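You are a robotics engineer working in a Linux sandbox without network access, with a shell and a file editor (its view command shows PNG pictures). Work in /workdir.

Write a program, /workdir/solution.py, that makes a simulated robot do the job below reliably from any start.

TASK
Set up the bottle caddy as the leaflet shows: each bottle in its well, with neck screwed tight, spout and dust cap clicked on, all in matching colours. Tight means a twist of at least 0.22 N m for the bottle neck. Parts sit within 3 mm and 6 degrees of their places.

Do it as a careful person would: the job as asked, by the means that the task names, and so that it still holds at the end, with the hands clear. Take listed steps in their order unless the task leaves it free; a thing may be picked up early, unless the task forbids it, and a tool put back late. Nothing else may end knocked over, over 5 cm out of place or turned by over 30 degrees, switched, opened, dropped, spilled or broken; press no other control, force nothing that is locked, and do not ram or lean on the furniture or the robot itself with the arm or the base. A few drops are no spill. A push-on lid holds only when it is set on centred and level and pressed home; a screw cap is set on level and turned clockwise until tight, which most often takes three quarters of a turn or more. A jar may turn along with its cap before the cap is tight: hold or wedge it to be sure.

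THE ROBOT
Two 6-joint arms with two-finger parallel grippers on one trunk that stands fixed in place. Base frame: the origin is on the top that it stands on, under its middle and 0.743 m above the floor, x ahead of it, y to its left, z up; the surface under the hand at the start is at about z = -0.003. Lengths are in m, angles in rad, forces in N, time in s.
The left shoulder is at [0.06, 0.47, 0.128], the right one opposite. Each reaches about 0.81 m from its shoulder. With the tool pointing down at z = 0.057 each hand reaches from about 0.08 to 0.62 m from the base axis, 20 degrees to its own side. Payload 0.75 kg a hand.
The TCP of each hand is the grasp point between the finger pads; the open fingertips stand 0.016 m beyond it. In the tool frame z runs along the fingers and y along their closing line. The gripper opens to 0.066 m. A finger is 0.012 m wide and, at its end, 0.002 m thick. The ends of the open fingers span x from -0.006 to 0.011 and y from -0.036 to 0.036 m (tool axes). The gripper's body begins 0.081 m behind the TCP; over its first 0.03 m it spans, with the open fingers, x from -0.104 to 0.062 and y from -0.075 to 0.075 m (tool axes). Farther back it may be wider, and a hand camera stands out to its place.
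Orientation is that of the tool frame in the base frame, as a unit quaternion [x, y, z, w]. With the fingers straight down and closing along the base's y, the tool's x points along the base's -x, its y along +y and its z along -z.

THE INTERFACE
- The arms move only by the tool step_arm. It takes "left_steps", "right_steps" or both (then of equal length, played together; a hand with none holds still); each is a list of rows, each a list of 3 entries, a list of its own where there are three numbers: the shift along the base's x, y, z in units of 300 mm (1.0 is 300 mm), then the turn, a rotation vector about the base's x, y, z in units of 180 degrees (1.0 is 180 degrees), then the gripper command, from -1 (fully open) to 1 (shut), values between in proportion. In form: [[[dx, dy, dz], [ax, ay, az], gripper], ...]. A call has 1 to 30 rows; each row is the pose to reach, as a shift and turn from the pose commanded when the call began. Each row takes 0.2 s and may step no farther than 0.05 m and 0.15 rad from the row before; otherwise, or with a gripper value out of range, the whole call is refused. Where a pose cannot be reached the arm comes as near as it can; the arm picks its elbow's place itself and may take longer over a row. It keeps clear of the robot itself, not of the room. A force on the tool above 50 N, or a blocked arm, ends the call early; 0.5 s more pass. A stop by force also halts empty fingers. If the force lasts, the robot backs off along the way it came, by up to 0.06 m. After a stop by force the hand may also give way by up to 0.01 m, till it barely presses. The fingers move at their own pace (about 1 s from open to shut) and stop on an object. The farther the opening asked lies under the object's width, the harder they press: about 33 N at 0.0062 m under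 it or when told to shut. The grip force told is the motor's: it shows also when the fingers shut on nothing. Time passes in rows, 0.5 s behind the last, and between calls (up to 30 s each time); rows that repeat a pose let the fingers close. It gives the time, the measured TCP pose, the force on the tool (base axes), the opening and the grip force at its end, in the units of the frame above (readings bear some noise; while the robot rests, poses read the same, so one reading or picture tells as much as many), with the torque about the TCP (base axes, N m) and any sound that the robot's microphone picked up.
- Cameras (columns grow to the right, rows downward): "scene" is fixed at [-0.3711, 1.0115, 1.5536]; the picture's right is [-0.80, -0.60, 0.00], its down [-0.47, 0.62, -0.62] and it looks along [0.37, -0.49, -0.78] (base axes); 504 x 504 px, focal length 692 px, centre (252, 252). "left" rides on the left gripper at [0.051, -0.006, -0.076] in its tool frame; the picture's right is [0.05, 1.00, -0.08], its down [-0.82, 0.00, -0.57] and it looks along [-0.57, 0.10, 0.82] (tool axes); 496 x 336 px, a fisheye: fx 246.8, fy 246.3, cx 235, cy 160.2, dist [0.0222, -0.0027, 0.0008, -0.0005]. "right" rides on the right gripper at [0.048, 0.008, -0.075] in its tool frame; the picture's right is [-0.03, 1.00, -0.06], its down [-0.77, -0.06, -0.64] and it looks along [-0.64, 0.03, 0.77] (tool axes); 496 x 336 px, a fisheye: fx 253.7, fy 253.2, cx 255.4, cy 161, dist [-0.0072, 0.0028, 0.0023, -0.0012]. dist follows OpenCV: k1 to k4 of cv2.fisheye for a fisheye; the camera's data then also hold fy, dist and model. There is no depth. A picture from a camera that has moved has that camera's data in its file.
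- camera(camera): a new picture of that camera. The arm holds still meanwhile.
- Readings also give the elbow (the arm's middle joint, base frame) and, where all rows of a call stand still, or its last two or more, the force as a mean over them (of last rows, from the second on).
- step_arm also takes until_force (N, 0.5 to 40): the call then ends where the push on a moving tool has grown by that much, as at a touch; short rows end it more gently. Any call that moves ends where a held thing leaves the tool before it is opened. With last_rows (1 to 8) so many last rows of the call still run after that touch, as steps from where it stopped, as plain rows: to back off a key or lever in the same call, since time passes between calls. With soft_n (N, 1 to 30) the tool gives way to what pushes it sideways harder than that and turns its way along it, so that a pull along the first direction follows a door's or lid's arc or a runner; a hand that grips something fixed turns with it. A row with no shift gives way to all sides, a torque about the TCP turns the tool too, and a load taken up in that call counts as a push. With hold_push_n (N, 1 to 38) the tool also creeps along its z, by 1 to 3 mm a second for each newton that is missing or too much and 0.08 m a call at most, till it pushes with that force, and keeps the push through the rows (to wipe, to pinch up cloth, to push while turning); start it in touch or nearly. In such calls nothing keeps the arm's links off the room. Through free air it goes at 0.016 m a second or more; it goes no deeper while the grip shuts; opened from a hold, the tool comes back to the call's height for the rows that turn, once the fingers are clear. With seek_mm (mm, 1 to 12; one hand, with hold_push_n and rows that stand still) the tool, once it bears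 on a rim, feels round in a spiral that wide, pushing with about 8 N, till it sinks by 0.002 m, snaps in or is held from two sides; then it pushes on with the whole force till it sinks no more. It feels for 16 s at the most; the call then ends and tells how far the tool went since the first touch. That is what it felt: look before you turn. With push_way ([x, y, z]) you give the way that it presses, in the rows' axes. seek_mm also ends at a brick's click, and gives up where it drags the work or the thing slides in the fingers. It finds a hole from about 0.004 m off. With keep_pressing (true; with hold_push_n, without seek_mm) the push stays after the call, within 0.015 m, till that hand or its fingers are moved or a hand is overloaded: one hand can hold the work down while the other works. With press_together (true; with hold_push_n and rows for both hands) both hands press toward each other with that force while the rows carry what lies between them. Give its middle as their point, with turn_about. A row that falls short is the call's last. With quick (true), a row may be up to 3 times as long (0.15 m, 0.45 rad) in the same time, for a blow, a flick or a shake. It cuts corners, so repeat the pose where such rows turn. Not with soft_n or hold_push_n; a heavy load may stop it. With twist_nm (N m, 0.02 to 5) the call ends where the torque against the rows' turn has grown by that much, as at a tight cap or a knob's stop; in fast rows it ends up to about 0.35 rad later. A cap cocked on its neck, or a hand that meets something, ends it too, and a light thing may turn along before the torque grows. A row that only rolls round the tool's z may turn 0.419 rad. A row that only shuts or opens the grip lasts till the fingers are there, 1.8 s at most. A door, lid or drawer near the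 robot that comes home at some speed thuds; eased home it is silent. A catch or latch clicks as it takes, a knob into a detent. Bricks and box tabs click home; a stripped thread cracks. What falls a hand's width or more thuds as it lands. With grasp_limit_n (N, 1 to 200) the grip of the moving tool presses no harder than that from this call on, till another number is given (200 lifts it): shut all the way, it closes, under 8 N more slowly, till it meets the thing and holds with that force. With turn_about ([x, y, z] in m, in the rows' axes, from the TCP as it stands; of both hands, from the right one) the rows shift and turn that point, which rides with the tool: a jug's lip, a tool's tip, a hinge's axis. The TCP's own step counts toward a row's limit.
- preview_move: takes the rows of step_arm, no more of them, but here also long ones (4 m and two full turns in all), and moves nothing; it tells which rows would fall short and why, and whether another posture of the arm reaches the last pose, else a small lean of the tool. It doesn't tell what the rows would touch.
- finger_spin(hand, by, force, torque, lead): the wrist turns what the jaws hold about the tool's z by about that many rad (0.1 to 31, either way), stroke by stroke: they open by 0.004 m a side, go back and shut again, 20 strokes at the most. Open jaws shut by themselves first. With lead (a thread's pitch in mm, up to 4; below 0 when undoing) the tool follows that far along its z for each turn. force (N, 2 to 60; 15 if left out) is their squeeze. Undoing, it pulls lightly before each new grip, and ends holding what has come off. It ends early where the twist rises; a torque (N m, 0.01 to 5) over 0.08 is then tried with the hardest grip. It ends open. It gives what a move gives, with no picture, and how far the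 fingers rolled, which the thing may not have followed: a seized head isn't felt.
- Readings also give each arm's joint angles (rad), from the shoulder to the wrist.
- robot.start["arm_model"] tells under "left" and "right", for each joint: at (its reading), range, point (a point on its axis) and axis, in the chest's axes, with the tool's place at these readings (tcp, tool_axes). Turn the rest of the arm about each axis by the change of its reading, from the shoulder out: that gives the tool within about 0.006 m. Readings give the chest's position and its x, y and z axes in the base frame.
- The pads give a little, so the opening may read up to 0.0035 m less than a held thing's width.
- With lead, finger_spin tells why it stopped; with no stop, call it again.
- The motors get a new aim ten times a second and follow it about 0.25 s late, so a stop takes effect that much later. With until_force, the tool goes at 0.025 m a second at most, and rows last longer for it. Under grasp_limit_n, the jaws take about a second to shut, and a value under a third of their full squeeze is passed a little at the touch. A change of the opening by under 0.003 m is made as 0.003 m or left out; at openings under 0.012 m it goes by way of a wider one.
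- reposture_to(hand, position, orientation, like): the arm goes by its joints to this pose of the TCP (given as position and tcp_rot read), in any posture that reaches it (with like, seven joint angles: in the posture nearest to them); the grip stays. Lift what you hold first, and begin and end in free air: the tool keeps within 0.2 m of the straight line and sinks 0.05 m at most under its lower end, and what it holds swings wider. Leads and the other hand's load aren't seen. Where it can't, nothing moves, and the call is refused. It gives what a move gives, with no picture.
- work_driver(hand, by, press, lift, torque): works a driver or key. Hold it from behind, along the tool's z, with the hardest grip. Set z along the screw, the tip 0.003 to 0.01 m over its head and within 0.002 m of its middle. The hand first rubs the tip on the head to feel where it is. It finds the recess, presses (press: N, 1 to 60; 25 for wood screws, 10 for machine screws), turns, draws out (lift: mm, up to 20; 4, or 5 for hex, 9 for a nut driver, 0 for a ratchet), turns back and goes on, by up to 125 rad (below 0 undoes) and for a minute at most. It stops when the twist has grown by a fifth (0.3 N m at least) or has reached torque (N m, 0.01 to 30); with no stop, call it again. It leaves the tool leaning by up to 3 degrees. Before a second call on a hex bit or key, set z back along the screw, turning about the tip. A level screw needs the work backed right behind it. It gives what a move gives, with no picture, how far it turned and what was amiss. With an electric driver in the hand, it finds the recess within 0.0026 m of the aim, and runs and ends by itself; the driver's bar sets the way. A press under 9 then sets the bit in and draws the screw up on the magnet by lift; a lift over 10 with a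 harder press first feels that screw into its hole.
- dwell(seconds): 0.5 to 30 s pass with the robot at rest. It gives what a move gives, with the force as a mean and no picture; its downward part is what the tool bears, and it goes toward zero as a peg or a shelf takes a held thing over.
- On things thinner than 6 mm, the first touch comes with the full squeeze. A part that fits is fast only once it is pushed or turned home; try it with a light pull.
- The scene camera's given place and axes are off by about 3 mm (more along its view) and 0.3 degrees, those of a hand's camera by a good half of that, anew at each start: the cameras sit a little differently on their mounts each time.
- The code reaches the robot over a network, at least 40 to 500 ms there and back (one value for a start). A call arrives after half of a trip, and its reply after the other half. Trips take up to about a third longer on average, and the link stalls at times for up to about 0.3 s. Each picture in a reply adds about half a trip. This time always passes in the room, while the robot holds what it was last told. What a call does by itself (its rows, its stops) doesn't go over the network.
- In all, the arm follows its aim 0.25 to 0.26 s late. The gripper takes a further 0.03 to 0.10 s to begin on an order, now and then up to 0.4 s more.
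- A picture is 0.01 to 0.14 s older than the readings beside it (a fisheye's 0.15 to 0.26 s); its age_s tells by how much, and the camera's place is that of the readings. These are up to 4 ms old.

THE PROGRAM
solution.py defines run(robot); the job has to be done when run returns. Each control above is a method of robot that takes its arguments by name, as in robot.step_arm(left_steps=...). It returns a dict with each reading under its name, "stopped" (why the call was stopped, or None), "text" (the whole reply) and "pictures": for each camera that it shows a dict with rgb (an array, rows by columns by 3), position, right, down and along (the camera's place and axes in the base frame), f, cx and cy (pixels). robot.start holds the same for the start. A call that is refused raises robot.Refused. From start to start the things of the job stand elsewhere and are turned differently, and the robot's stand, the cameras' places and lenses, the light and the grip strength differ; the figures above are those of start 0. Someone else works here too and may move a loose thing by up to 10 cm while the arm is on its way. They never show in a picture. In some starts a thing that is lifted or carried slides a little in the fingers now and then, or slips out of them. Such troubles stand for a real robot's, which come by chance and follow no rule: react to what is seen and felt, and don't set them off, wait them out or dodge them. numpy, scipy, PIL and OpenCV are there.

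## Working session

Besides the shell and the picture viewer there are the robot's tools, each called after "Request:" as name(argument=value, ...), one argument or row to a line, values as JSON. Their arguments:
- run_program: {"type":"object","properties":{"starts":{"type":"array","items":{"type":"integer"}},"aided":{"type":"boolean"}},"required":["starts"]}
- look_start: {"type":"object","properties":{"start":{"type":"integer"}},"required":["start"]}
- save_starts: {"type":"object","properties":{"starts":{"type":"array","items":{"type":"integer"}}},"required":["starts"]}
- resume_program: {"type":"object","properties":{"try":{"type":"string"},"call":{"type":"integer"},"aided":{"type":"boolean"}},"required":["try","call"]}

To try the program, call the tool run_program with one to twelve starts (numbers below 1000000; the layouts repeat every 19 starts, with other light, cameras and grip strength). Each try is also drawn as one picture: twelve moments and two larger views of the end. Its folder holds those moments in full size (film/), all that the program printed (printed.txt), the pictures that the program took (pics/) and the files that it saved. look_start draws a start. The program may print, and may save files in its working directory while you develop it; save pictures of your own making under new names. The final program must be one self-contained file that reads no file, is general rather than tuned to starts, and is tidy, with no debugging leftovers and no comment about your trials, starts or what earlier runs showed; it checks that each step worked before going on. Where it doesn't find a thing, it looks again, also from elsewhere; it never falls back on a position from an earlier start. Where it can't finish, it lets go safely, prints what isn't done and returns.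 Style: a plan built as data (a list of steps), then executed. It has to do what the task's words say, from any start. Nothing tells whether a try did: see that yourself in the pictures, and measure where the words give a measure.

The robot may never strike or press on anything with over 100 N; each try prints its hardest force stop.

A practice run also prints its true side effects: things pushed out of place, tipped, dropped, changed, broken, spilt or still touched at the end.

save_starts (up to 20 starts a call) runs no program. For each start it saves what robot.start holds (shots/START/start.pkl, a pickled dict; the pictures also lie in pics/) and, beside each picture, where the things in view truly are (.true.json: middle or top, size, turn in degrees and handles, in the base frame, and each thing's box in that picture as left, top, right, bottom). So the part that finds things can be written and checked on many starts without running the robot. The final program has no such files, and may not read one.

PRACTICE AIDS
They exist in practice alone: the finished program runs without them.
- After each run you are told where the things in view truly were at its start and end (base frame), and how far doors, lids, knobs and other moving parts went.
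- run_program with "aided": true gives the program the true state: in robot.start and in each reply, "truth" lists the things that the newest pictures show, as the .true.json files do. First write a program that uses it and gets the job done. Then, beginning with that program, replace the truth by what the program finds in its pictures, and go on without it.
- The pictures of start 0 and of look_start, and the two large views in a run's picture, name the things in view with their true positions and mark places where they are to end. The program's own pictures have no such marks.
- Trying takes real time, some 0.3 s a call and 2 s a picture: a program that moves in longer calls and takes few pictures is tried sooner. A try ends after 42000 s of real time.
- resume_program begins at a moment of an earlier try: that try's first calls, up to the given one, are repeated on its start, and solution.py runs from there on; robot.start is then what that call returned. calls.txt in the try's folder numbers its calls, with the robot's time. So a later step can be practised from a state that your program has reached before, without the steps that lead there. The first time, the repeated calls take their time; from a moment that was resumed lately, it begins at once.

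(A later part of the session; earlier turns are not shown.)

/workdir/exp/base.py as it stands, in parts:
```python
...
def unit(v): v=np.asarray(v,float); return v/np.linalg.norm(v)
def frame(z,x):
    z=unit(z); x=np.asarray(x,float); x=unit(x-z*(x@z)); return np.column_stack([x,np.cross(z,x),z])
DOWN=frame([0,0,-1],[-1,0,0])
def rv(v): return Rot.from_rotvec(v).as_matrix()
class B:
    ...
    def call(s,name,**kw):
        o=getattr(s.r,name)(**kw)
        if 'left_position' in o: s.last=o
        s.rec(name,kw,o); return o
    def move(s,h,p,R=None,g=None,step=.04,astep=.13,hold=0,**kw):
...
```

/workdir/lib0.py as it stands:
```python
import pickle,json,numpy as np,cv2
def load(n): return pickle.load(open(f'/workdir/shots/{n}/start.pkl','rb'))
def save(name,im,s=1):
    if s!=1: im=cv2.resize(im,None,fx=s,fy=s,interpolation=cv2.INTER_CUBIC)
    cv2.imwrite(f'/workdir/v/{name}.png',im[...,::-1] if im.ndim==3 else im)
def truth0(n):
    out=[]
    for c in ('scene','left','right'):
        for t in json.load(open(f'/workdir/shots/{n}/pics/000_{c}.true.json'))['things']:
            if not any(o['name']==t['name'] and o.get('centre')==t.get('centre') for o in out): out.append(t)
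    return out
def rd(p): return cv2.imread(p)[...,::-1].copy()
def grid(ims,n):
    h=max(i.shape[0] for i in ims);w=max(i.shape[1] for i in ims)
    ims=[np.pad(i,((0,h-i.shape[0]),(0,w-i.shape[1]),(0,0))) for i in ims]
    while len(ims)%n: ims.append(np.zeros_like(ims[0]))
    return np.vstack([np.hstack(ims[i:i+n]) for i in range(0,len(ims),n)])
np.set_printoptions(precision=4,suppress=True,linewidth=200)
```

View /workdir/v/a.png

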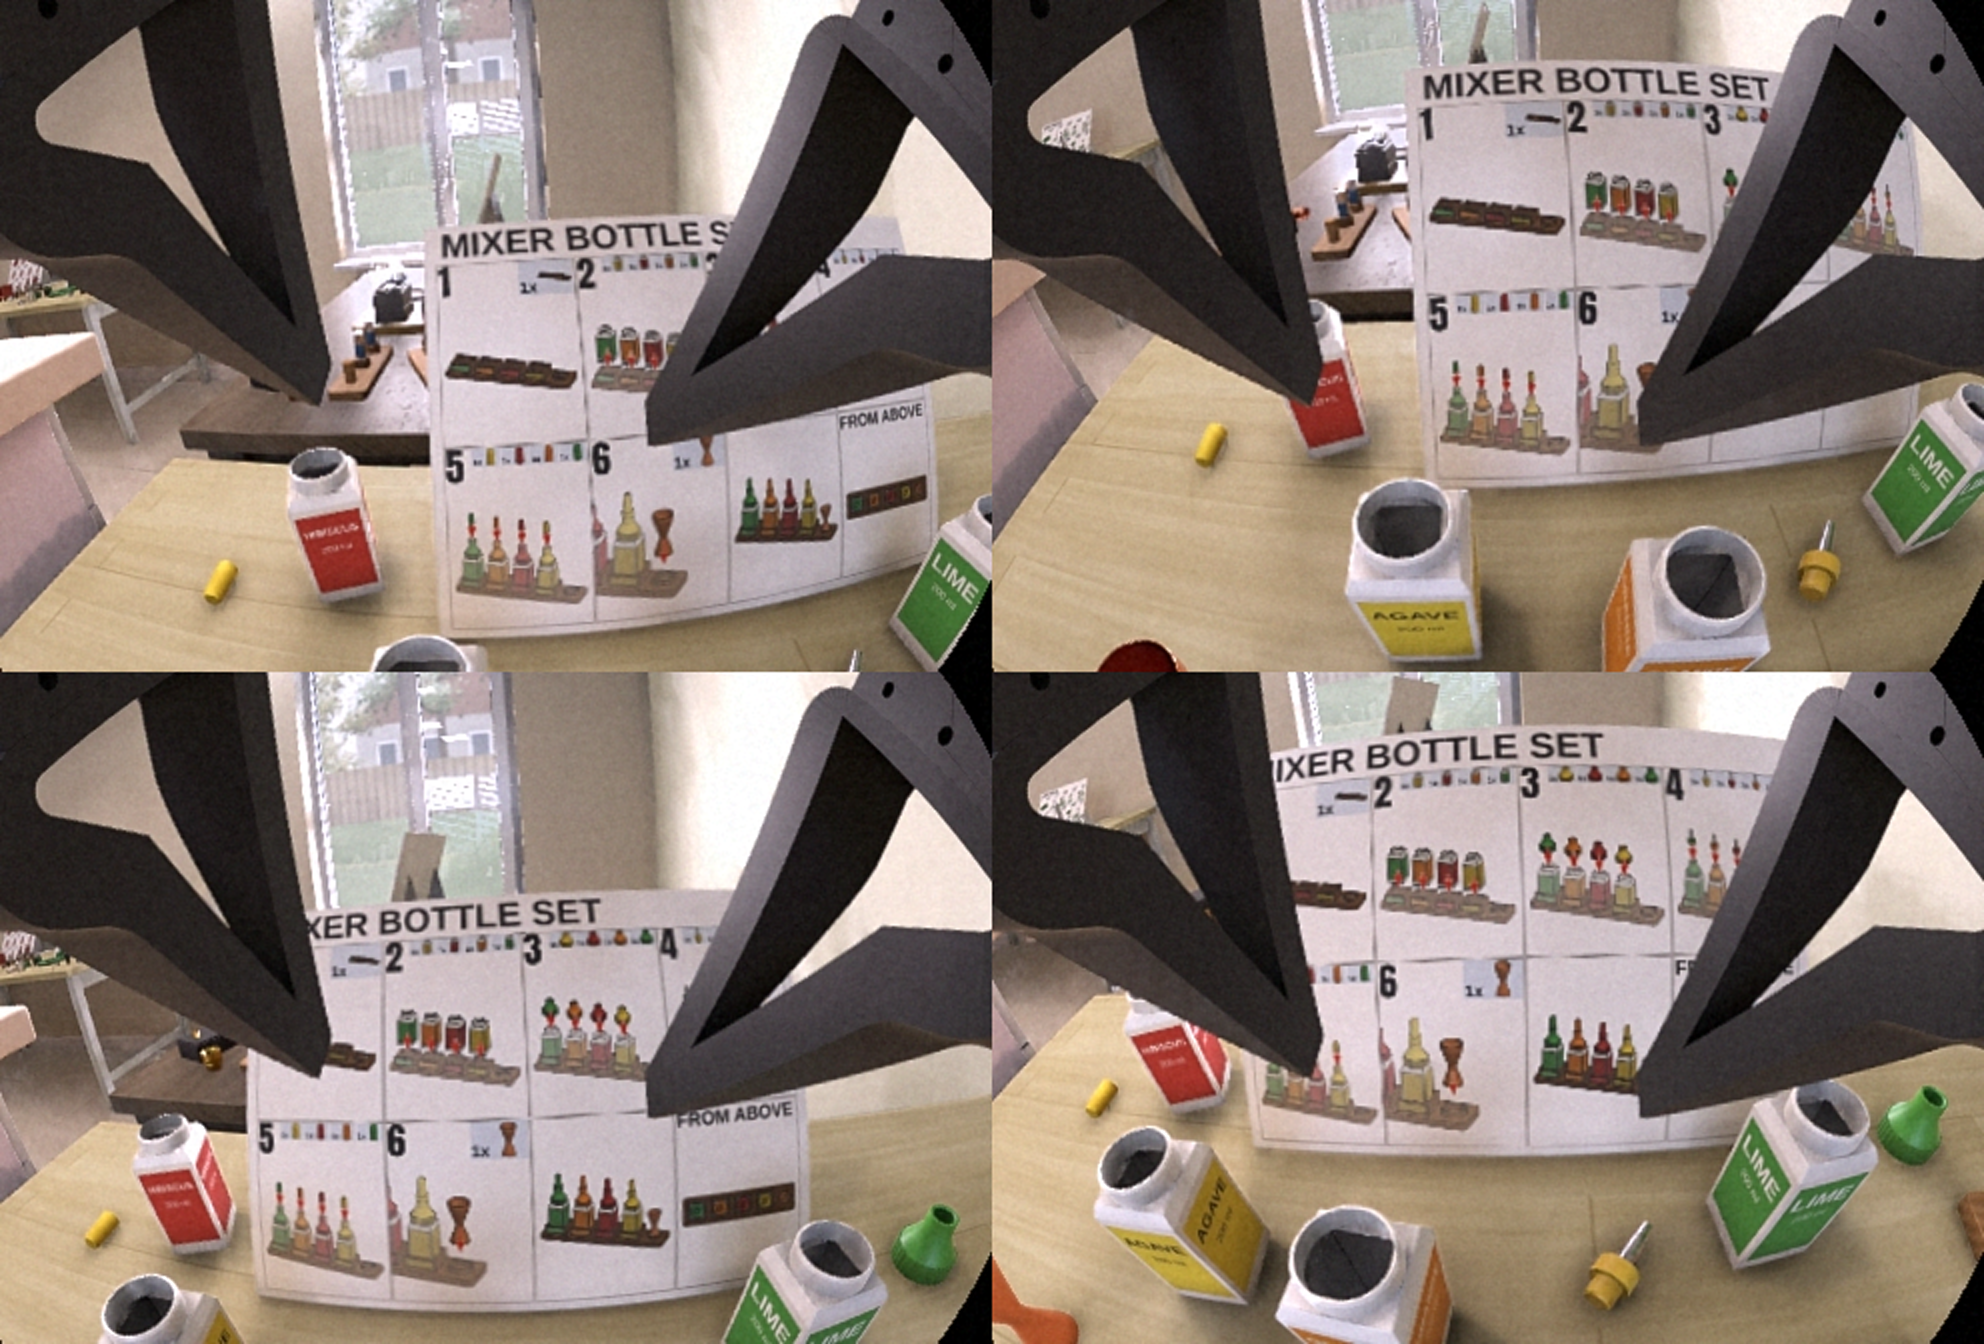

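View /workdir/v/b.png

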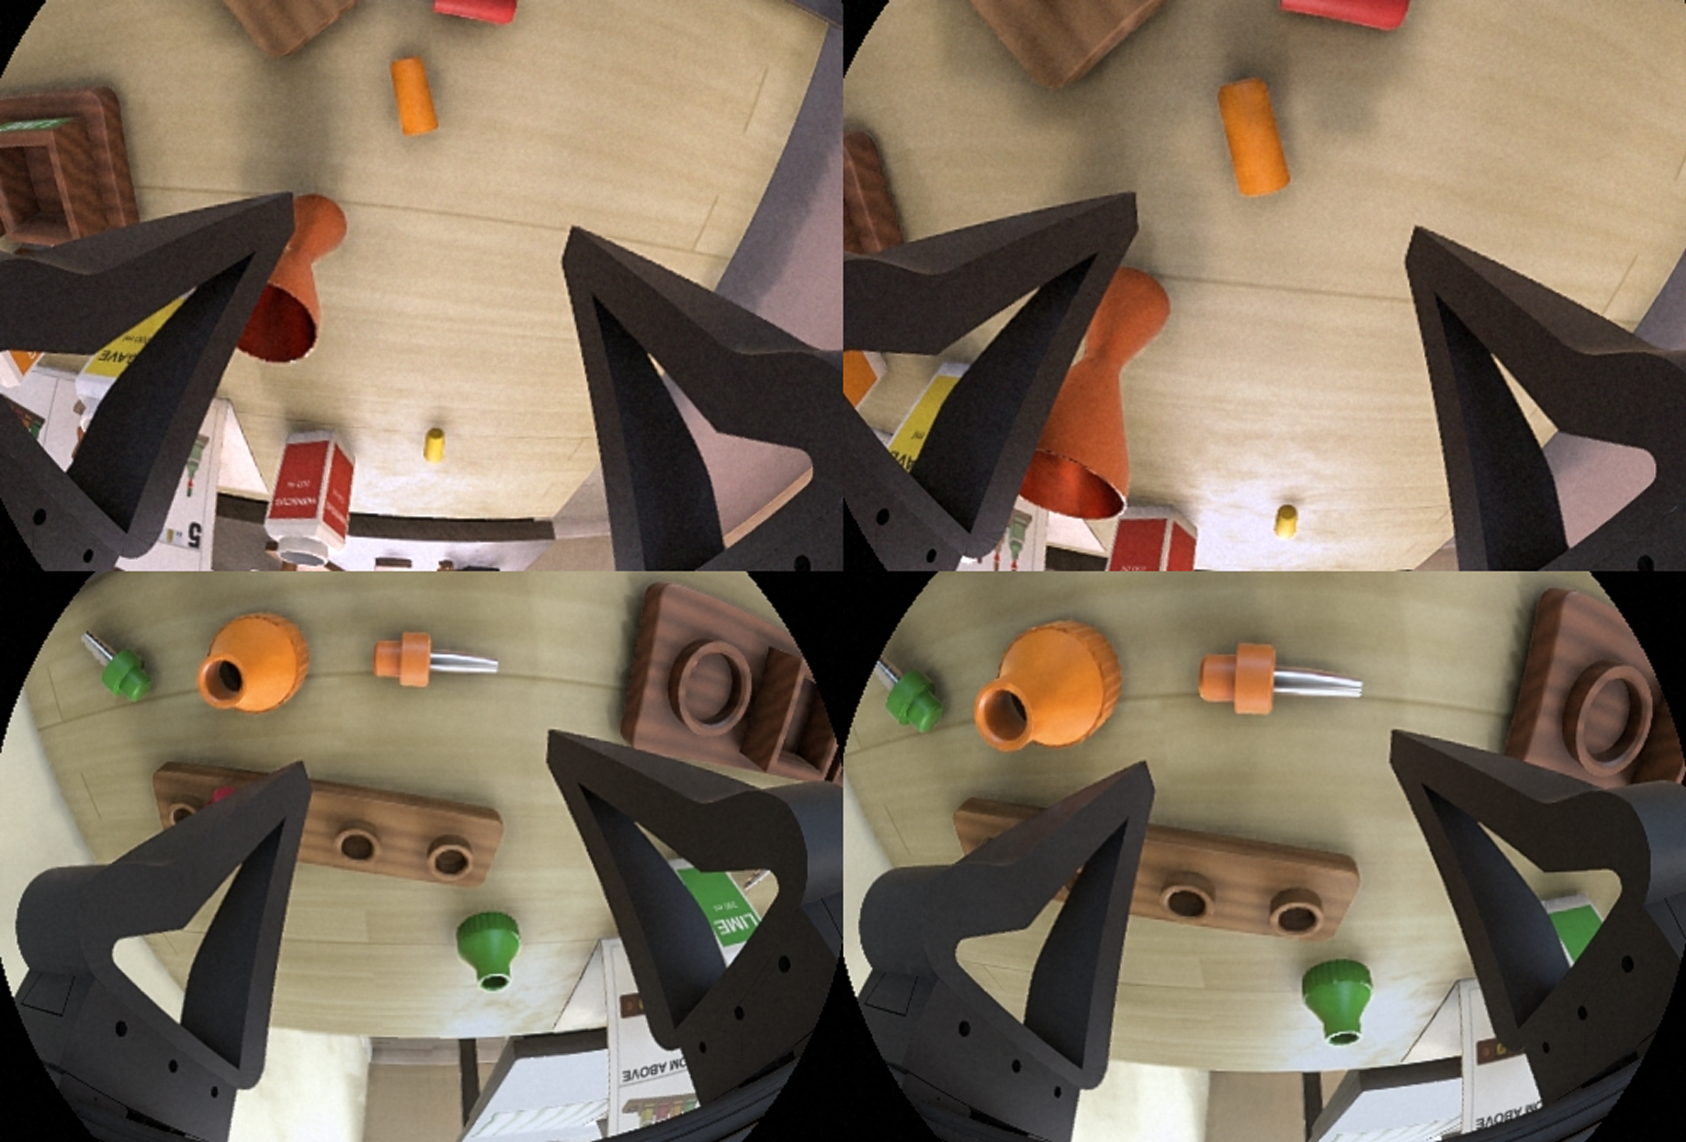

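```bash
cd /workdir; cat >> exp/base.py <<'E'
SH={'left':np.array([.06,.47,.128]),'right':np.array([.06,-.47,.128])}
SG={'left':np.array([-1,1,1,-1,1,-1.]),'right':np.ones(6)}
def Rz(a): return rv([0,0,a])
def Ry(a): return rv([0,a,0])
def fk(h,q):
    A=Rz(q[0]); F=A@Ry(q[1]+q[2]); R=F@Rz(q[3])@Ry(q[4])@Rz(q[5])
    return SH[h]+A@Ry(q[1])@[.05955,0,.3]+F[:,2]*.3+R[:,2]*.19974,R
def ik(h,p,R):
    w=p-R[:,2]*.19974-SH[h]; q1=np.arctan2(w[1],w[0]); r=np.hypot(w[0],w[1]); d=np.linalg.norm(w); a=np.hypot(.05955,.3); b=.3
    if d>.598: return None
    e=np.arctan2(r,w[2]); u=e-np.arccos((a*a+d*d-b*b)/(2*a*d)); f=e+np.arccos((b*b+d*d-a*a)/(2*b*d))
    q2=u-np.arctan2(.05955,.3); M=(Rz(q1)@Ry(f)).T@R
    q=np.array([q1,q2,f-q2,np.arctan2(M[1,2],M[0,2]),np.arccos(np.clip(M[2,2],-1,1)),np.arctan2(M[2,1],-M[2,0])])
    if (q<[-3,-1.7,.1,-2.5,.25,-2.95]).any() or (q>[3,1.18,2.9,2.5,2.15,2.95]).any(): return None
    return q
def qof(o,h): return np.delete(o[h+'_joint angles'],2)*SG[h]
def jmove(b,h,q1,hold=2):
    p0,R0=b.cmd[h]; q0=ik(h,p0,R0); n=1
    while True:
        P=[fk(h,q0+(q1-q0)*k/n) for k in range(n+1)]
        if all(np.linalg.norm(u[0]-v[0])<.045 and Rot.from_matrix(u[1]@v[1].T).magnitude()<.14 for u,v in zip(P,P[1:])): break
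        n+=1
    P=P[1:]+[P[-1]]*hold
    for i in range(0,len(P),20):
        p0,R0=b.cmd[h]; ch=P[i:i+20]; b.cmd[h]=ch[-1]
        o=b.call('step_arm',**{h+'_steps':[[list((p-p0)/.3),list(Rot.from_matrix(R@R0.T).as_rotvec()/np.pi),b.g[h]] for p,R in ch]})
        if o['stopped']: print('STOP',o['text'])
    return o
E
cat > exp/e2.py <<'E'
def main(b):
    rng=np.random.default_rng(1)
    for h,s in (('left',1),('right',-1)):
        p=b.cmd[h][0].copy(); p[2]=.3; b.move(h,[p[0]-.03,p[1]+.1*s*(abs(p[1])<.2),.27]); jmove(b,h,ik(h,np.array([.3,.4*s,.3]),DOWN))
    b.call('camera',camera='scene')
    for h,s in (('left',1),('right',-1)):
        Q=[]
        while len(Q)<36:
            eye=np.array([rng.uniform(.12,.36),s*rng.uniform(0,.38),rng.uniform(.2,.36)]); t=np.array([.31,s*rng.uniform(-.05,.15),0])
            z=unit(t-eye); C=frame(z,rng.normal(size=3)); R=C@Ry(np.radians(20)); p=eye-R@[.05,0,-.076]
            q=ik(h,p,R)
            if q is None or p[2]<.16 or abs(q[3])>1.7: continue
            pts=[p+R@v for v in ([-.11,0,-.11],[0,.08,-.08],[0,-.08,-.08],[0,0,-.2])]
            if min(v[2] for v in pts)<.17 or max(v[0] for v in pts)>.43 or min(np.hypot(v[0],v[1]) for v in pts)<.12: continue
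            Q.append(q)
        q=ik(h,*b.cmd[h])
        while Q:
            q=Q.pop(int(np.argmin([np.abs(v-q).sum() for v in Q]))); o=jmove(b,h,q); print(h,np.round(q,2),np.round(qof(o,h)-q,3)); b.call('camera',camera=h)
        jmove(b,h,ik(h,np.array([.3,.4*s,.3]),DOWN))
E
cat exp/base.py exp/e2.py > solution.py
```

```text
(no output)
```

Request:
run_program(
  starts=[3,9,0],
  aided=true,
)

```text
start 3: the program ran to its end; ended at 196 s after 154 calls; force stops 0; side effects: none; picture: runs/004_start3/film.png
truly, at the start (base frame, m): lime bottle middle [0.419, -0.154, 0.046], turned -87.0 degrees; orange bottle middle [0.369, 0.056, 0.046], turned 171.0 degrees; hibiscus bottle middle [0.558, 0.251, 0.046], turned 107.0 degrees; agave bottle middle [0.405, 0.168, 0.046], turned 0.0 degrees; copper jigger middle [0.33, 0.275, 0.036], turned -166.0 degrees; bottle neck middle [0.461, -0.314, 0.015], turned 109.0 degrees; pour spout middle [0.222, -0.521, 0.004], turned -54.0 degrees; dust cap middle [0.084, 0.153, 0.013], turned 72.0 degrees; bottle neck middle [0.247, -0.432, 0.015], turned -91.0 degrees; pour spout middle [0.257, -0.345, 0.004], turned -69.0 degrees; dust cap middle [0.255, 0.329, -0.001], turned 107.0 degrees; bottle neck middle [0.175, -0.307, 0.015], turned 60.0 degrees; pour spout middle [0.334, -0.474, 0.018], turned 148.0 degrees; dust cap middle [0.209, 0.354, -0.001], turned 170.0 degrees; bottle neck middle [0.022, -0.26, 0.015], turned 126.0 degrees; pour spout middle [0.404, -0.065, 0.004], turned -131.0 degrees
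truly, at the end (base frame, m): lime bottle middle [0.419, -0.154, 0.046], turned -87.0 degrees; orange bottle middle [0.369, 0.056, 0.046], turned 171.0 degrees; hibiscus bottle middle [0.558, 0.251, 0.046], turned 107.0 degrees; agave bottle middle [0.405, 0.168, 0.046], turned 0.0 degrees; copper jigger middle [0.33, 0.275, 0.036], turned -166.0 degrees; bottle neck middle [0.461, -0.314, 0.015], turned 109.0 degrees; pour spout middle [0.222, -0.521, 0.004], turned -54.0 degrees; dust cap middle [0.084, 0.153, 0.013], turned 72.0 degrees; bottle neck middle [0.247, -0.432, 0.015], turned -91.0 degrees; pour spout middle [0.257, -0.345, 0.004], turned -69.0 degrees; dust cap middle [0.255, 0.329, -0.001], turned 107.0 degrees; bottle neck middle [0.175, -0.307, 0.015], turned 60.0 degrees; pour spout middle [0.334, -0.474, 0.018], turned 148.0 degrees; dust cap middle [0.209, 0.354, -0.001], turned 170.0 degrees; bottle neck middle [0.022, -0.26, 0.015], turned 126.0 degrees; pour spout middle [0.404, -0.065, 0.004], turned -131.0 degrees
22 -1.84] [-0.031  0.454 -0.503 -0.189  0.287  0.902]
right [ 0.24 -0.4   2.14  0.67  1.14 -2.08] [ 0.     0.457 -0.486 -0.243  0.222  0.974]
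right [ 0.56 -0.31  2.1   0.43  1.1  -0.84] [-0.213  0.473 -0.474  0.055  0.375  0.664]
right [ 0.63 -0.3   2.1   0.55  1.09 -0.02] [-0.292  0.432 -0.315  0.247  0.284  0.488]
right [ 0.6  -0.62  2.33  0.52  1.05  0.15] [-0.382  0.459 -0.213  0.343  0.231  0.296]
right [ 0.68 -0.6   2.06  0.44  1.3   0.1 ] [-0.402  0.412 -0.193  0.316  0.224  0.39 ]
right [ 0.34 -0.6   2.12  0.59  1.42 -0.35] [-0.227  0.479 -0.28   0.158  0.227  0.571]
right [ 0.16 -0.3   2.25  0.92  1.38 -0.44] [-0.113  0.494 -0.375  0.114  0.253  0.702]
right [ 0.19 -0.1   1.85  0.96  1.52  1.11] [-0.118  0.248 -0.103  0.222 -0.105  0.693]
right [ 0.55 -0.16  1.79  0.59  1.33  1.46] [-0.2    0.191 -0.043  0.24  -0.161  0.571]
right [0.74 0.23 1.55 0.71 1.16 1.4 ] [-0.174  0.14  -0.049  0.248 -0.122  0.587]
right [1.01 0.09 1.47 0.06 1.52 1.58] [-0.281  0.081  0.021  0.205 -0.249  0.546]
right [ 1.29  0.12  1.54 -0.22  1.47  1.62] [-0.327  0.007  0.074  0.211 -0.323  0.497]
right [ 1.21 -0.18  1.98 -0.1   0.82  2.02] [-0.341  0.078  0.1    0.56  -0.372  0.119]
right [ 0.91 -0.42  1.97  0.18  1.2   1.4 ] [-0.421  0.163  0.017  0.437 -0.146  0.261]
right [ 0.74 -0.47  2.03  0.36  1.2   1.23] [-0.38   0.208 -0.026  0.416 -0.079  0.307]
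right [ 0.91 -0.57  2.46  0.72  0.56  0.69] [-0.495  0.362 -0.075  0.705  0.368 -0.119]
right [ 0.73 -0.89  2.63  0.88  0.58  1.53] [-0.363  0.359  0.037  0.925  0.125 -0.247]
right [ 0.36 -0.65  2.28  0.82  0.93  2.83] [ 0.074  0.153  0.08   0.129 -0.451  0.216]
right [-0.29 -1.01  2.53  1.19  1.48  2.01] [ 0.249  0.19   0.151  0.323 -0.499  0.038]
right [1.01 0.24 1.3  0.13 1.52 0.55] [-0.19   0.332 -0.371  0.207  0.252  0.241]
right [ 0.94  0.32  1.32  0.12  1.47 -0.29] [-0.116  0.471 -0.654  0.032  0.47   0.322]
right [ 0.99  0.24  1.27 -0.16  1.7  -1.05] [-0.059  0.408 -0.447 -0.168  0.271  0.276]
right [ 1.16  0.15  1.32 -0.32  1.72 -0.92] [-0.091  0.364 -0.352 -0.138  0.217  0.26 ]
right [ 1.02  0.45  0.97 -0.18  1.94 -0.85] [-0.029  0.331 -0.432 -0.234  0.234  0.176]
right [ 1.14  0.78  0.55 -0.26  2.03 -1.09] [-0.132  0.022 -0.047 -0.161  0.135  0.387]
right [ 1.11  0.76  0.71 -0.36  2.1  -1.34] [-0.12   0.003  0.058 -0.2    0.054  0.408]
right [ 1.3  -0.06  1.86 -0.44  1.31 -0.29] [-0.254 -0.005 -0.051  0.04   0.154  0.325]
right [ 1.17 -0.49  2.16 -0.22  0.68 -2.88] [-0.346 -0.133  0.111  0.266 -0.124  0.162]

start 9: the program ran to its end; ended at 165 s after 154 calls; force stops 0; side effects: none; picture: runs/004_start9/film.png
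truly, at the start (base frame, m): lime bottle middle [0.112, -0.014, 0.046], turned 100.0 degrees; orange bottle middle [0.368, 0.261, 0.046], turned 118.0 degrees; hibiscus bottle middle [0.342, 0.464, 0.046], turned -1.0 degrees; agave bottle middle [0.459, 0.43, 0.046], turned 14.0 degrees; copper jigger middle [0.456, -0.034, 0.035], turned 3.0 degrees; bottle neck middle [0.05, -0.322, 0.015], turned 45.0 degrees; pour spout middle [0.483, -0.427, 0.003], turned -95.0 degrees; dust cap middle [0.227, 0.019, -0.001], turned 173.0 degrees; bottle neck middle [0.154, -0.156, 0.015], turned -94.0 degrees; pour spout middle [0.498, -0.255, 0.003], turned -62.0 degrees; dust cap middle [0.596, 0.313, -0.001], turned 52.0 degrees; bottle neck middle [0.166, -0.268, 0.015], turned -97.0 degrees; pour spout middle [0.457, -0.495, 0.003], turned -94.0 degrees; dust cap middle [0.494, 0.159, -0.001], turned -22.0 degrees; bottle neck middle [0.203, -0.535, 0.015], turned -67.0 degrees; pour spout middle [0.495, -0.314, 0.003], turned -14.0 degrees
truly, at the end (base frame, m): lime bottle middle [0.112, -0.014, 0.046], turned 100.0 degrees; orange bottle middle [0.368, 0.261, 0.046], turned 118.0 degrees; hibiscus bottle middle [0.342, 0.464, 0.046], turned -1.0 degrees; agave bottle middle [0.459, 0.43, 0.046], turned 14.0 degrees; copper jigger middle [0.456, -0.034, 0.035], turned 3.0 degrees; bottle neck middle [0.05, -0.322, 0.015], turned 45.0 degrees; pour spout middle [0.483, -0.427, 0.003], turned -95.0 degrees; dust cap middle [0.227, 0.019, -0.001], turned 173.0 degrees; bottle neck middle [0.154, -0.156, 0.015], turned -94.0 degrees; pour spout middle [0.498, -0.255, 0.003], turned -62.0 degrees; dust cap middle [0.596, 0.313, -0.001], turned 52.0 degrees;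 bottle neck middle [0.166, -0.268, 0.015], turned -97.0 degrees; pour spout middle [0.457, -0.495, 0.003], turned -94.0 degrees; dust cap middle [0.494, 0.159, -0.001], turned -22.0 degrees; bottle neck middle [0.203, -0.535, 0.015], turned -67.0 degrees; pour spout middle [0.495, -0.314, 0.003], turned -14.0 degrees
67]
right [ 1.29  0.12  1.54 -0.22  1.47  1.62] [-0.704 -0.3    0.484  0.446 -0.601  1.365]
right [ 1.21 -0.18  1.98 -0.1   0.82  2.02] [-0.779 -0.118  0.393  1.312 -0.327  0.484]
right [ 0.91 -0.42  1.97  0.18  1.2   1.4 ] [-0.96   0.109  0.15   0.716  0.007  1.051]
right [ 0.74 -0.47  2.03  0.36  1.2   1.23] [-0.894  0.222  0.073  0.618  0.11   1.184]
right [ 0.91 -0.57  2.46  0.72  0.56  0.69] [-1.052  0.483 -0.039  0.672  0.813  0.9  ]
right [ 0.73 -0.89  2.63  0.88  0.58  1.53] [-1.056  0.453  0.044  0.738  0.589  0.967]
right [ 0.36 -0.65  2.28  0.82  0.93  2.83] [-0.556  0.127  0.316  0.691 -0.036  0.228]
right [-0.29 -1.01  2.53  1.19  1.48  2.01] [-0.542  0.623  0.181  0.246  0.239  0.329]
STOP clock: 143.3
left_position: [0.3006, 0.4009, 0.3054]
left_tcp_rot: [0.0, 1.0, -0.005, -0.004]
left_force: [-1.0, -0.2, 0.6]
left_moment: [-0.05, 0.05, -0.03]
left_gripper_width: 0.066
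left_grasp_force: 0.2
left_joint angles: [0.271, -0.325, 0.0, 1.648, 0.012, 1.826, 0.272]
left_elbow: [0.0222, 0.4798, 0.4311]
right_position: [0.2889, -0.4225, 0.2285]
right_tcp_rot: [0.706, -0.128, 0.222, -0.66]
right_force: [2.3, -1.7, 0.5]
right_moment: [0.13, -0.14, 0.06]
right_gripper_width: 0.066
right_grasp_force: 0.1
right_joint angles: [-0.766, -0.337, 0.0, 2.621, 1.374, 1.747, 2.26]
right_elbow: [0.0289, -0.4402, 0.4312]
right joints allow a turn about the tool's z of: [0.698, -5.236]
the right forearm leant on something, up to 26 N
chest position: [-0.0001, -0.0001, 0.1279]
chest axes: [[1.0, 0.0, 0.0], [0.0, 1.0, 0.0], [0.0, 0.0, 1.0]]
hardest press of base, trunk or arm so far: 59 N
stops so far: 6
stopped in row 4 (right hand): the arm was blocked; the commanded pose is now the measured one
right [1.01 0.24 1.3  0.13 1.52 0.55] [-1.581 -0.474  1.31   1.191  0.231  1.524]
right [ 0.94  0.32  1.32  0.12  1.47 -0.29] [-1.214  0.014  0.739  0.834  0.571  2.125]
right [ 0.99  0.24  1.27 -0.16  1.7  -1.05] [-1.183  0.115  0.591  0.914  0.486  2.859]
right [ 1.16  0.15  1.32 -0.32  1.72 -0.92] [-1.345 -0.011  0.654  1.022  0.44   2.668]
right [ 1.02  0.45  0.97 -0.18  1.94 -0.85] [-1.212 -0.191  0.991  1.049  0.091  2.839]
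right [ 1.14  0.78  0.55 -0.26  2.03 -1.09] [-1.013 -0.362  1.3    1.085 -0.075  3.08 ]
right [ 1.11  0.76  0.71 -0.36  2.1  -1.34] [-1.007 -0.238  0.997  0.943 -0.016  3.442]
right [ 1.3  -0.06  1.86 -0.44  1.31 -0.29] [-1.785  0.203  0.469  1.133  0.587  1.533]
right [ 1.17 -0.49  2.16 -0.22  0.68 -2.88] [-0.337  0.246 -0.027 -0.284  1.286  3.742]

start 0: the program ran to its end; ended at 165 s after 154 calls; force stops 0; side effects: none; picture: runs/004_start0/film.png
truly, at the start (base frame, m): lime bottle middle [0.436, 0.065, 0.051], turned 85.0 degrees; orange bottle middle [0.33, 0.37, 0.051], turned -161.0 degrees; hibiscus bottle middle [0.445, 0.364, 0.051], turned -136.0 degrees; agave bottle middle [0.391, 0.244, 0.051], turned -57.0 degrees; copper jigger middle [0.186, -0.244, 0.04], turned 82.0 degrees; bottle neck middle [0.235, -0.508, 0.02], turned 48.0 degrees; pour spout middle [0.509, -0.292, 0.009], turned -11.0 degrees; dust cap middle [0.348, 0.467, 0.004], turned 94.0 degrees; bottle neck middle [0.222, -0.303, 0.02], turned -142.0 degrees; pour spout middle [0.395, -0.142, 0.009], turned 1.0 degrees; dust cap middle [0.16, 0.051, 0.004], turned -116.0 degrees; bottle neck middle [0.423, -0.019, 0.02], turned 168.0 degrees; pour spout middle [0.301, -0.305, 0.009], turned -14.0 degrees; dust cap middle [0.508, 0.472, 0.004], turned 119.0 degrees; bottle neck middle [0.172, -0.09, 0.02], turned -154.0 degrees; dust cap middle [0.406, 0.486, 0.004], turned -166.0 degrees
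truly, at the end (base frame, m): lime bottle middle [0.436, 0.065, 0.051], turned 85.0 degrees; orange bottle middle [0.33, 0.37, 0.051], turned -161.0 degrees; hibiscus bottle middle [0.445, 0.364, 0.051], turned -136.0 degrees; agave bottle middle [0.391, 0.244, 0.051], turned -57.0 degrees; copper jigger middle [0.186, -0.244, 0.04], turned 82.0 degrees; bottle neck middle [0.235, -0.508, 0.02], turned 48.0 degrees; pour spout middle [0.509, -0.292, 0.009], turned -11.0 degrees; dust cap middle [0.348, 0.467, 0.004], turned 94.0 degrees; bottle neck middle [0.222, -0.303, 0.02], turned -142.0 degrees; pour spout middle [0.395, -0.142, 0.009], turned 1.0 degrees; dust cap middle [0.16, 0.051, 0.004], turned -116.0 degrees; bottle neck middle [0.423, -0.019, 0.02], turned 168.0 degrees; pour spout middle [0.301, -0.305, 0.009], turned -14.0 degrees; dust cap middle [0.508, 0.472, 0.004], turned 119.0 degrees; bottle neck middle [0.172, -0.09, 0.02], turned -154.0 degrees; pour spout middle [0.439, -0.491, 0.009], turned -19.0 degrees
74, -0.163, 0.223, -0.613]
right_force: [3.8, -4.2, 1.0]
right_moment: [0.03, 0.01, 0.23]
right_gripper_width: 0.0659
right_grasp_force: 0.0
right_joint angles: [-0.73, -0.499, 0.0, 2.548, 1.361, 1.644, 2.51]
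right_elbow: [-0.0081, -0.409, 0.42]
right joints allow a turn about the tool's z of: [0.524, -5.585]
the right forearm leant on something, up to 20 N
chest position: [0.0001, -0.0001, 0.1282]
chest axes: [[1.0, 0.0, 0.0], [0.0, 1.0, 0.0], [0.0, 0.0, 1.0]]
hardest press of base, trunk or arm so far: 63 N
stops so far: 7
stopped in row 3 (right hand): the arm was blocked; the commanded pose is now the measured one
right [1.01 0.24 1.3  0.13 1.52 0.55] [-1.563 -0.654  1.25   1.207  0.135  1.756]
right [ 0.94  0.32  1.32  0.12  1.47 -0.29] [-1.233 -0.114  0.739  0.878  0.513  2.254]
right [ 0.99  0.24  1.27 -0.16  1.7  -1.05] [-1.196  0.029  0.525  0.928  0.486  2.962]
right [ 1.16  0.15  1.32 -0.32  1.72 -0.92] [-1.358 -0.084  0.558  1.043  0.452  2.773]
right [ 1.02  0.45  0.97 -0.18  1.94 -0.85] [-1.217 -0.277  0.903  1.038  0.091  2.951]
right [ 1.14  0.78  0.55 -0.26  2.03 -1.09] [-1.013 -0.458  1.248  1.062 -0.083  3.179]
right [ 1.11  0.76  0.71 -0.36  2.1  -1.34] [-1.    -0.32   0.942  0.912 -0.004  3.499]
STOP clock: 157.3
left_position: [0.3022, 0.398, 0.3019]
left_tcp_rot: [0.003, 1.0, 0.008, -0.003]
left_force: [-0.8, -0.2, -2.6]
left_mean force: [-1.34, 0.5, -1.41]
left_moment: [-0.07, -0.16, -0.02]
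left_gripper_width: 0.0659
left_grasp_force: 0.1
left_joint angles: [0.298, -0.318, 0.0, 1.653, -0.012, 1.817, 0.29]
left_elbow: [0.0251, 0.4808, 0.4319]
right_position: [0.2512, -0.4132, 0.1711]
right_tcp_rot: [0.688, 0.445, 0.081, -0.568]
right_force: [-1.7, 1.0, -1.1]
right_mean force: [6.4, 3.94, -0.72]
right_moment: [0.21, 0.07, 0.07]
right_gripper_width: 0.0659
right_grasp_force: 0.1
right_joint angles: [-0.4, -0.002, 0.0, 2.251, 0.735, 1.901, 1.442]
right_elbow: [0.115, -0.493, 0.4281]
right joints allow a turn about the tool's z of: [1.571, -4.363]
the right forearm leant on something, up to 25 N
chest position: [0.0001, -0.0001, 0.1282]
chest axes: [[1.0, -0.0001, 0.0], [0.0001, 1.0, 0.0], [0.0, 0.0, 1.0]]
hardest press of base, trunk or arm so far: 63 N
stops so far: 8
stopped in row 10 (right hand): the arm was blocked; the commanded pose is now the measured one
right [ 1.3  -0.06  1.86 -0.44  1.31 -0.29] [-1.698  0.063  0.395  1.18   0.587  1.734]
right [ 1.17 -0.49  2.16 -0.22  0.68 -2.88] [-0.33   0.197 -0.141 -0.324  1.27   3.683]
```

```bash
cd /workdir; ls runs
```

```text
002_start3
003_start3
004_start0
004_start3
004_start9
```

```bash
cd /workdir; cat > exp/a1.py <<'E'
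import sys; sys.path[:0]=['/workdir','/workdir/exp']
from lib0 import *
from base import *
for n in (3,9,0):
    L=pickle.load(open(f'runs/004_start{n}/log.pkl','rb'))
    print(n,'real',L[-1][4]-L[0][4]); last={'left':0,'right':0};k=0
    for i,(nm,kw,o,c,t) in enumerate(L):
        if nm!='step_arm': continue
        h='left' if 'left_steps' in kw else 'right'
        e=np.array(o[h+'_position'])-c[h][0]; w=(Rot.from_quat(o[h+'_tcp_rot'])*Rot.from_matrix(c[h][1]).inv()).as_rotvec()
        extra=[l for l in o['text'].split('\n') if not l.startswith(('left_','right_','chest','clock')) and 'allow a turn' not in l]
        if (n==3 and i<40) or (extra and k<3): print(i,h,len(kw[h+'_steps']),o['clock'],e,np.degrees(w).round(1),qof(o,h).round(2),ik(h,*c[h]).round(2),extra); k+=bool(extra)
E
python3 exp/a1.py
```

```text
3 real 211.36112356185913
1 left 2 1.0 [ 0.0033  0.0005 -0.0046] [0.  0.7 0.1] [-0.   -0.15  1.61  0.    1.7  -0.  ] [-0.   -0.16  1.61  0.    1.71 -0.  ] []
2 left 5 2.7 [ 0.0037  0.0016 -0.0015] [ 0.1 -0.1  0. ] [-0.27 -0.32  1.67  0.    1.8  -0.27] [-0.28 -0.33  1.67  0.    1.8  -0.28] []
3 right 2 3.7 [0.0004 0.0002 0.003 ] [-0.1  0.1  0.1] [ 0.7  -0.31  1.75 -0.    1.73  0.7 ] [ 0.7  -0.32  1.76 -0.    1.71  0.7 ] []
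4 right 5 5.4 [-0.0015  0.0023 -0.003 ] [-0.1  1.   0.1] [ 0.29 -0.33  1.68  0.    1.81  0.29] [ 0.28 -0.33  1.67 -0.    1.8   0.28] []
6 left 8 7.9 [0.0019 0.0024 0.0007] [0.2 0.3 0.6] [-0.44 -0.48  1.94 -0.35  1.55  0.14] [-0.45 -0.48  1.94 -0.35  1.54  0.14] []
8 left 7 10.2 [-0.0031  0.0018 -0.0011] [0.  0.6 0.6] [-0.67  0.12  1.59 -0.3   1.49  0.33] [-0.68  0.13  1.57 -0.3   1.49  0.34] []
10 left 4 11.9 [ 0.0029  0.0011 -0.0081] [0.6 1.4 0.7] [-0.5   0.06  1.57 -0.52  1.55  0.53] [-0.5   0.04  1.57 -0.51  1.55  0.53] []
12 left 5 13.8 [-0.      0.0002  0.0025] [0.1 0.8 0. ] [-0.43 -0.46  2.18 -0.66  1.19  0.82] [-0.43 -0.47  2.2  -0.67  1.17  0.83] []
14 left 7 16.1 [-0.0014  0.0034 -0.0008] [-0.2  1.2 -0.1] [-0.51 -0.34  2.1  -0.53  1.08  1.32] [-0.53 -0.34  2.09 -0.51  1.05  1.3 ] []
16 left 3 17.7 [-0.0005  0.0025 -0.    ] [-0.5  1.1  0.2] [-0.52 -0.24  2.06 -0.44  1.08  1.36] [-0.54 -0.24  2.05 -0.42  1.07  1.35] []
18 left 7 20.0 [ 0.0002  0.0011 -0.007 ] [0.4 2.3 0. ] [-0.58 -0.24  1.72 -0.2   1.4   1.64] [-0.59 -0.26  1.72 -0.19  1.38  1.63] []
20 left 11 23.1 [-0.0011  0.0024  0.0031] [ 0.5  1.3 -0.1] [-1.41 -0.19  1.78  0.56  1.12  1.57] [-1.42 -0.18  1.79  0.59  1.09  1.54] []
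22 left 4 24.8 [ 0.0012 -0.0018 -0.0013] [ 1.2  1.2 -0.6] [-1.64 -0.33  2.02  0.81  1.21  1.27] [-1.66 -0.33  2.03  0.84  1.21  1.23] []
24 left 12 28.1 [-0.0009  0.0038 -0.0018] [ 0.6  0.4 -0.7] [-1.23 -0.24  1.86  0.28  1.16  0.51] [-1.24 -0.23  1.85  0.29  1.16  0.49] []
26 left 7 30.4 [-0.0002  0.0008  0.0028] [-0.2 -0.  -0.3] [-1.45 -0.2   2.    0.49  0.99 -0.39] [-1.45 -0.19  2.01  0.49  0.99 -0.4 ] []
28 left 9 33.2 [-0.0008 -0.0012  0.0011] [ 0.3 -0.4  0.2] [-1.01 -0.75  2.5  -0.02  0.8  -0.47] [-0.99 -0.75  2.5  -0.05  0.8  -0.43] []
30 left 13 36.7 [-0.0016  0.003  -0.0032] [ 1.4 -0.1  0.1] [-0.68 -0.36  2.31 -1.02  0.78 -0.77] [-0.67 -0.35  2.31 -1.06  0.78 -0.74] []
32 left 5 38.6 [-0.002   0.0023 -0.001 ] [1.2 0.1 0.6] [-0.68 -0.13  1.94 -0.72  1.08 -0.79] [-0.67 -0.12  1.93 -0.75  1.07 -0.76] []
34 left 5 40.5 [ 0.0011  0.0004 -0.0059] [1.4 0.6 0.8] [-0.69 -0.18  1.75 -0.4   1.42 -0.83] [-0.69 -0.19  1.75 -0.41  1.41 -0.8 ] []
36 left 5 42.5 [ 0.0016  0.0001 -0.0019] [ 0.4 -0.4  0.3] [-0.98 -0.11  1.54 -0.08  1.61 -1.05] [-0.98 -0.12  1.54 -0.09  1.62 -1.04] []
38 left 6 44.6 [ 0.0018  0.0023 -0.0036] [ 1.8 -0.3  0.2] [-1.11  0.3   1.22 -0.13  1.37 -1.42] [-1.11  0.28  1.24 -0.15  1.34 -1.41] []
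80 right 11 106.1 [ 0.0322 -0.0159 -0.0021] [ -3.9   4.8 -12.1] [ 0.8  -0.63  1.91  0.05  1.53 -0.03] [ 0.96 -0.72  1.98  0.05  1.45 -0.09] ['the right upper arm leant on something, up to 38 N', 'hardest press of base, trunk or arm so far: 36 N', 'stops so far: 1', 'stopped in row 9 (right hand): the arm was blocked (upper arm on something outside); the commanded pose is now the measured one']
82 right 6 108.2 [ 0.0325 -0.0158  0.0018] [ -1.4   3.2 -13.2] [ 0.83 -0.62  1.94  0.    1.32 -0.48] [ 0.94 -0.68  2.    0.05  1.27 -0.61] ['the right upper arm leant on something, up to 7 N', 'hardest press of base, trunk or arm so far: 36 N', 'stops so far: 1']
84 right 3 109.8 [ 0.0346 -0.0176 -0.0003] [ -1.4   3.1 -13.7] [ 0.92 -0.6   2.04 -0.07  1.23 -0.3 ] [ 1.04 -0.65  2.09 -0.04  1.18 -0.42] ['the right upper arm leant on something, up to 17 N', 'hardest press of base, trunk or arm so far: 36 N', 'stops so far: 1']
9 real 198.5311131477356
80 right 11 95.2 [ 0.0643 -0.0371 -0.0029] [ -7.   10.  -26.2] [ 0.64 -0.54  1.84  0.04  1.61  0.07] [ 0.96 -0.72  1.98  0.05  1.45 -0.09] ['the right upper arm leant on something, up to 32 N', 'stops so far: 1', 'stopped in row 7 (right hand): the arm was blocked (upper arm on something outside); the commanded pose is now the measured one']
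82 right 6 97.4 [ 0.0797 -0.0529 -0.002 ] [ -3.1   7.1 -32.5] [ 0.64 -0.54  1.89 -0.04  1.37 -0.33] [ 0.94 -0.68  2.    0.05  1.27 -0.61] ['the right upper arm leant on something, up to 51 N', 'hardest press of base, trunk or arm so far: 51 N', 'stops so far: 2', 'stopped in row 6 (right hand): the arm was blocked (upper arm on something outside); the commanded pose is now the measured one']
84 right 3 98.6 [ 0.0888 -0.0658  0.0006] [ -2.7   7.1 -35.7] [ 0.67 -0.52  1.97 -0.1   1.3  -0.15] [ 1.04 -0.65  2.09 -0.04  1.18 -0.42] ['the right upper arm leant on something, up to 32 N', 'hardest press of base, trunk or arm so far: 51 N', 'stops so far: 2']
0 real 191.55871415138245
80 right 11 96.3 [ 0.0593 -0.0343 -0.0025] [ -6.8   9.3 -23.6] [ 0.66 -0.55  1.85  0.04  1.6   0.04] [ 0.96 -0.72  1.98  0.05  1.45 -0.09] ['the right upper arm leant on something, up to 46 N', 'hardest press of base, trunk or arm so far: 45 N', 'stops so far: 1', 'stopped in row 8 (right hand): the arm was blocked (upper arm on something outside); the commanded pose is now the measured one']
82 right 6 98.2 [ 0.0723 -0.0465  0.0013] [ -2.7   6.7 -28.9] [ 0.66 -0.55  1.89 -0.02  1.37 -0.37] [ 0.94 -0.68  2.    0.05  1.27 -0.61] ['the right upper arm leant on something, up to 48 N', 'hardest press of base, trunk or arm so far: 48 N', 'stops so far: 1']
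84 right 3 99.2 [ 0.0777 -0.0619  0.0184] [ -2.8   6.  -27.5] [ 0.67 -0.55  1.93 -0.04  1.34 -0.31] [ 1.04 -0.65  2.09 -0.04  1.18 -0.42] ['the right upper arm leant on something, up to 56 N', 'hardest press of base, trunk or arm so far: 54 N', 'stops so far: 2', 'stopped in row 2 (right hand): the arm was blocked (upper arm on something outside); the commanded pose is now the measured one']
```

```bash
cd /workdir; cat >> lib0.py <<'E'
def proj(pc,X):
    C=np.array([pc['right'],pc['down'],pc['along']]); c=(np.asarray(X,float)-pc['position'])@C.T
    if pc.get('model')=='fisheye':
        r=np.hypot(c[...,0],c[...,1])+1e-12; t=np.arctan2(r,c[...,2]); k=pc['dist']; d=t*(1+k[0]*t**2+k[1]*t**4+k[2]*t**6+k[3]*t**8)/r
    else: d=1/c[...,2]
    return np.stack([pc['f']*c[...,0]*d+pc['cx'],pc.get('fy',pc['f'])*c[...,1]*d+pc['cy']],-1)
E
python3 -c "
from lib0 import *
ims=[]
S=300
for i in range(19):
    pc=load(i)['pictures']['scene']; z0=truth0(i)[0]['foot_top_z'][0]
    x,y=np.meshgrid(.9-np.arange(int(1.15*S))/S,.8-np.arange(int(1.6*S))/S,indexing='ij')
    uv=proj(pc,np.stack([x,y,x*0+z0],-1)).astype('f4'); im=cv2.remap(pc['rgb'],uv,None,cv2.INTER_LINEAR)
    for gx in np.arange(-.2,.9,.1):
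        for gy in np.arange(-.7,.8,.1): cv2.circle(im,(round((.8-gy)*S),round((.9-gx)*S)),1,(0,255,255) if abs(gx)<.01 or abs(gy)<.01 or abs(abs(gy)-.6)<.01 or abs(gx-.5)<.01 else (0,0,255),-1)
    cv2.putText(im,str(i),(5,20),0,.7,(255,255,255),2); ims.append(im)
save('a',grid(ims,4))
"
```

```text
(no output)
```

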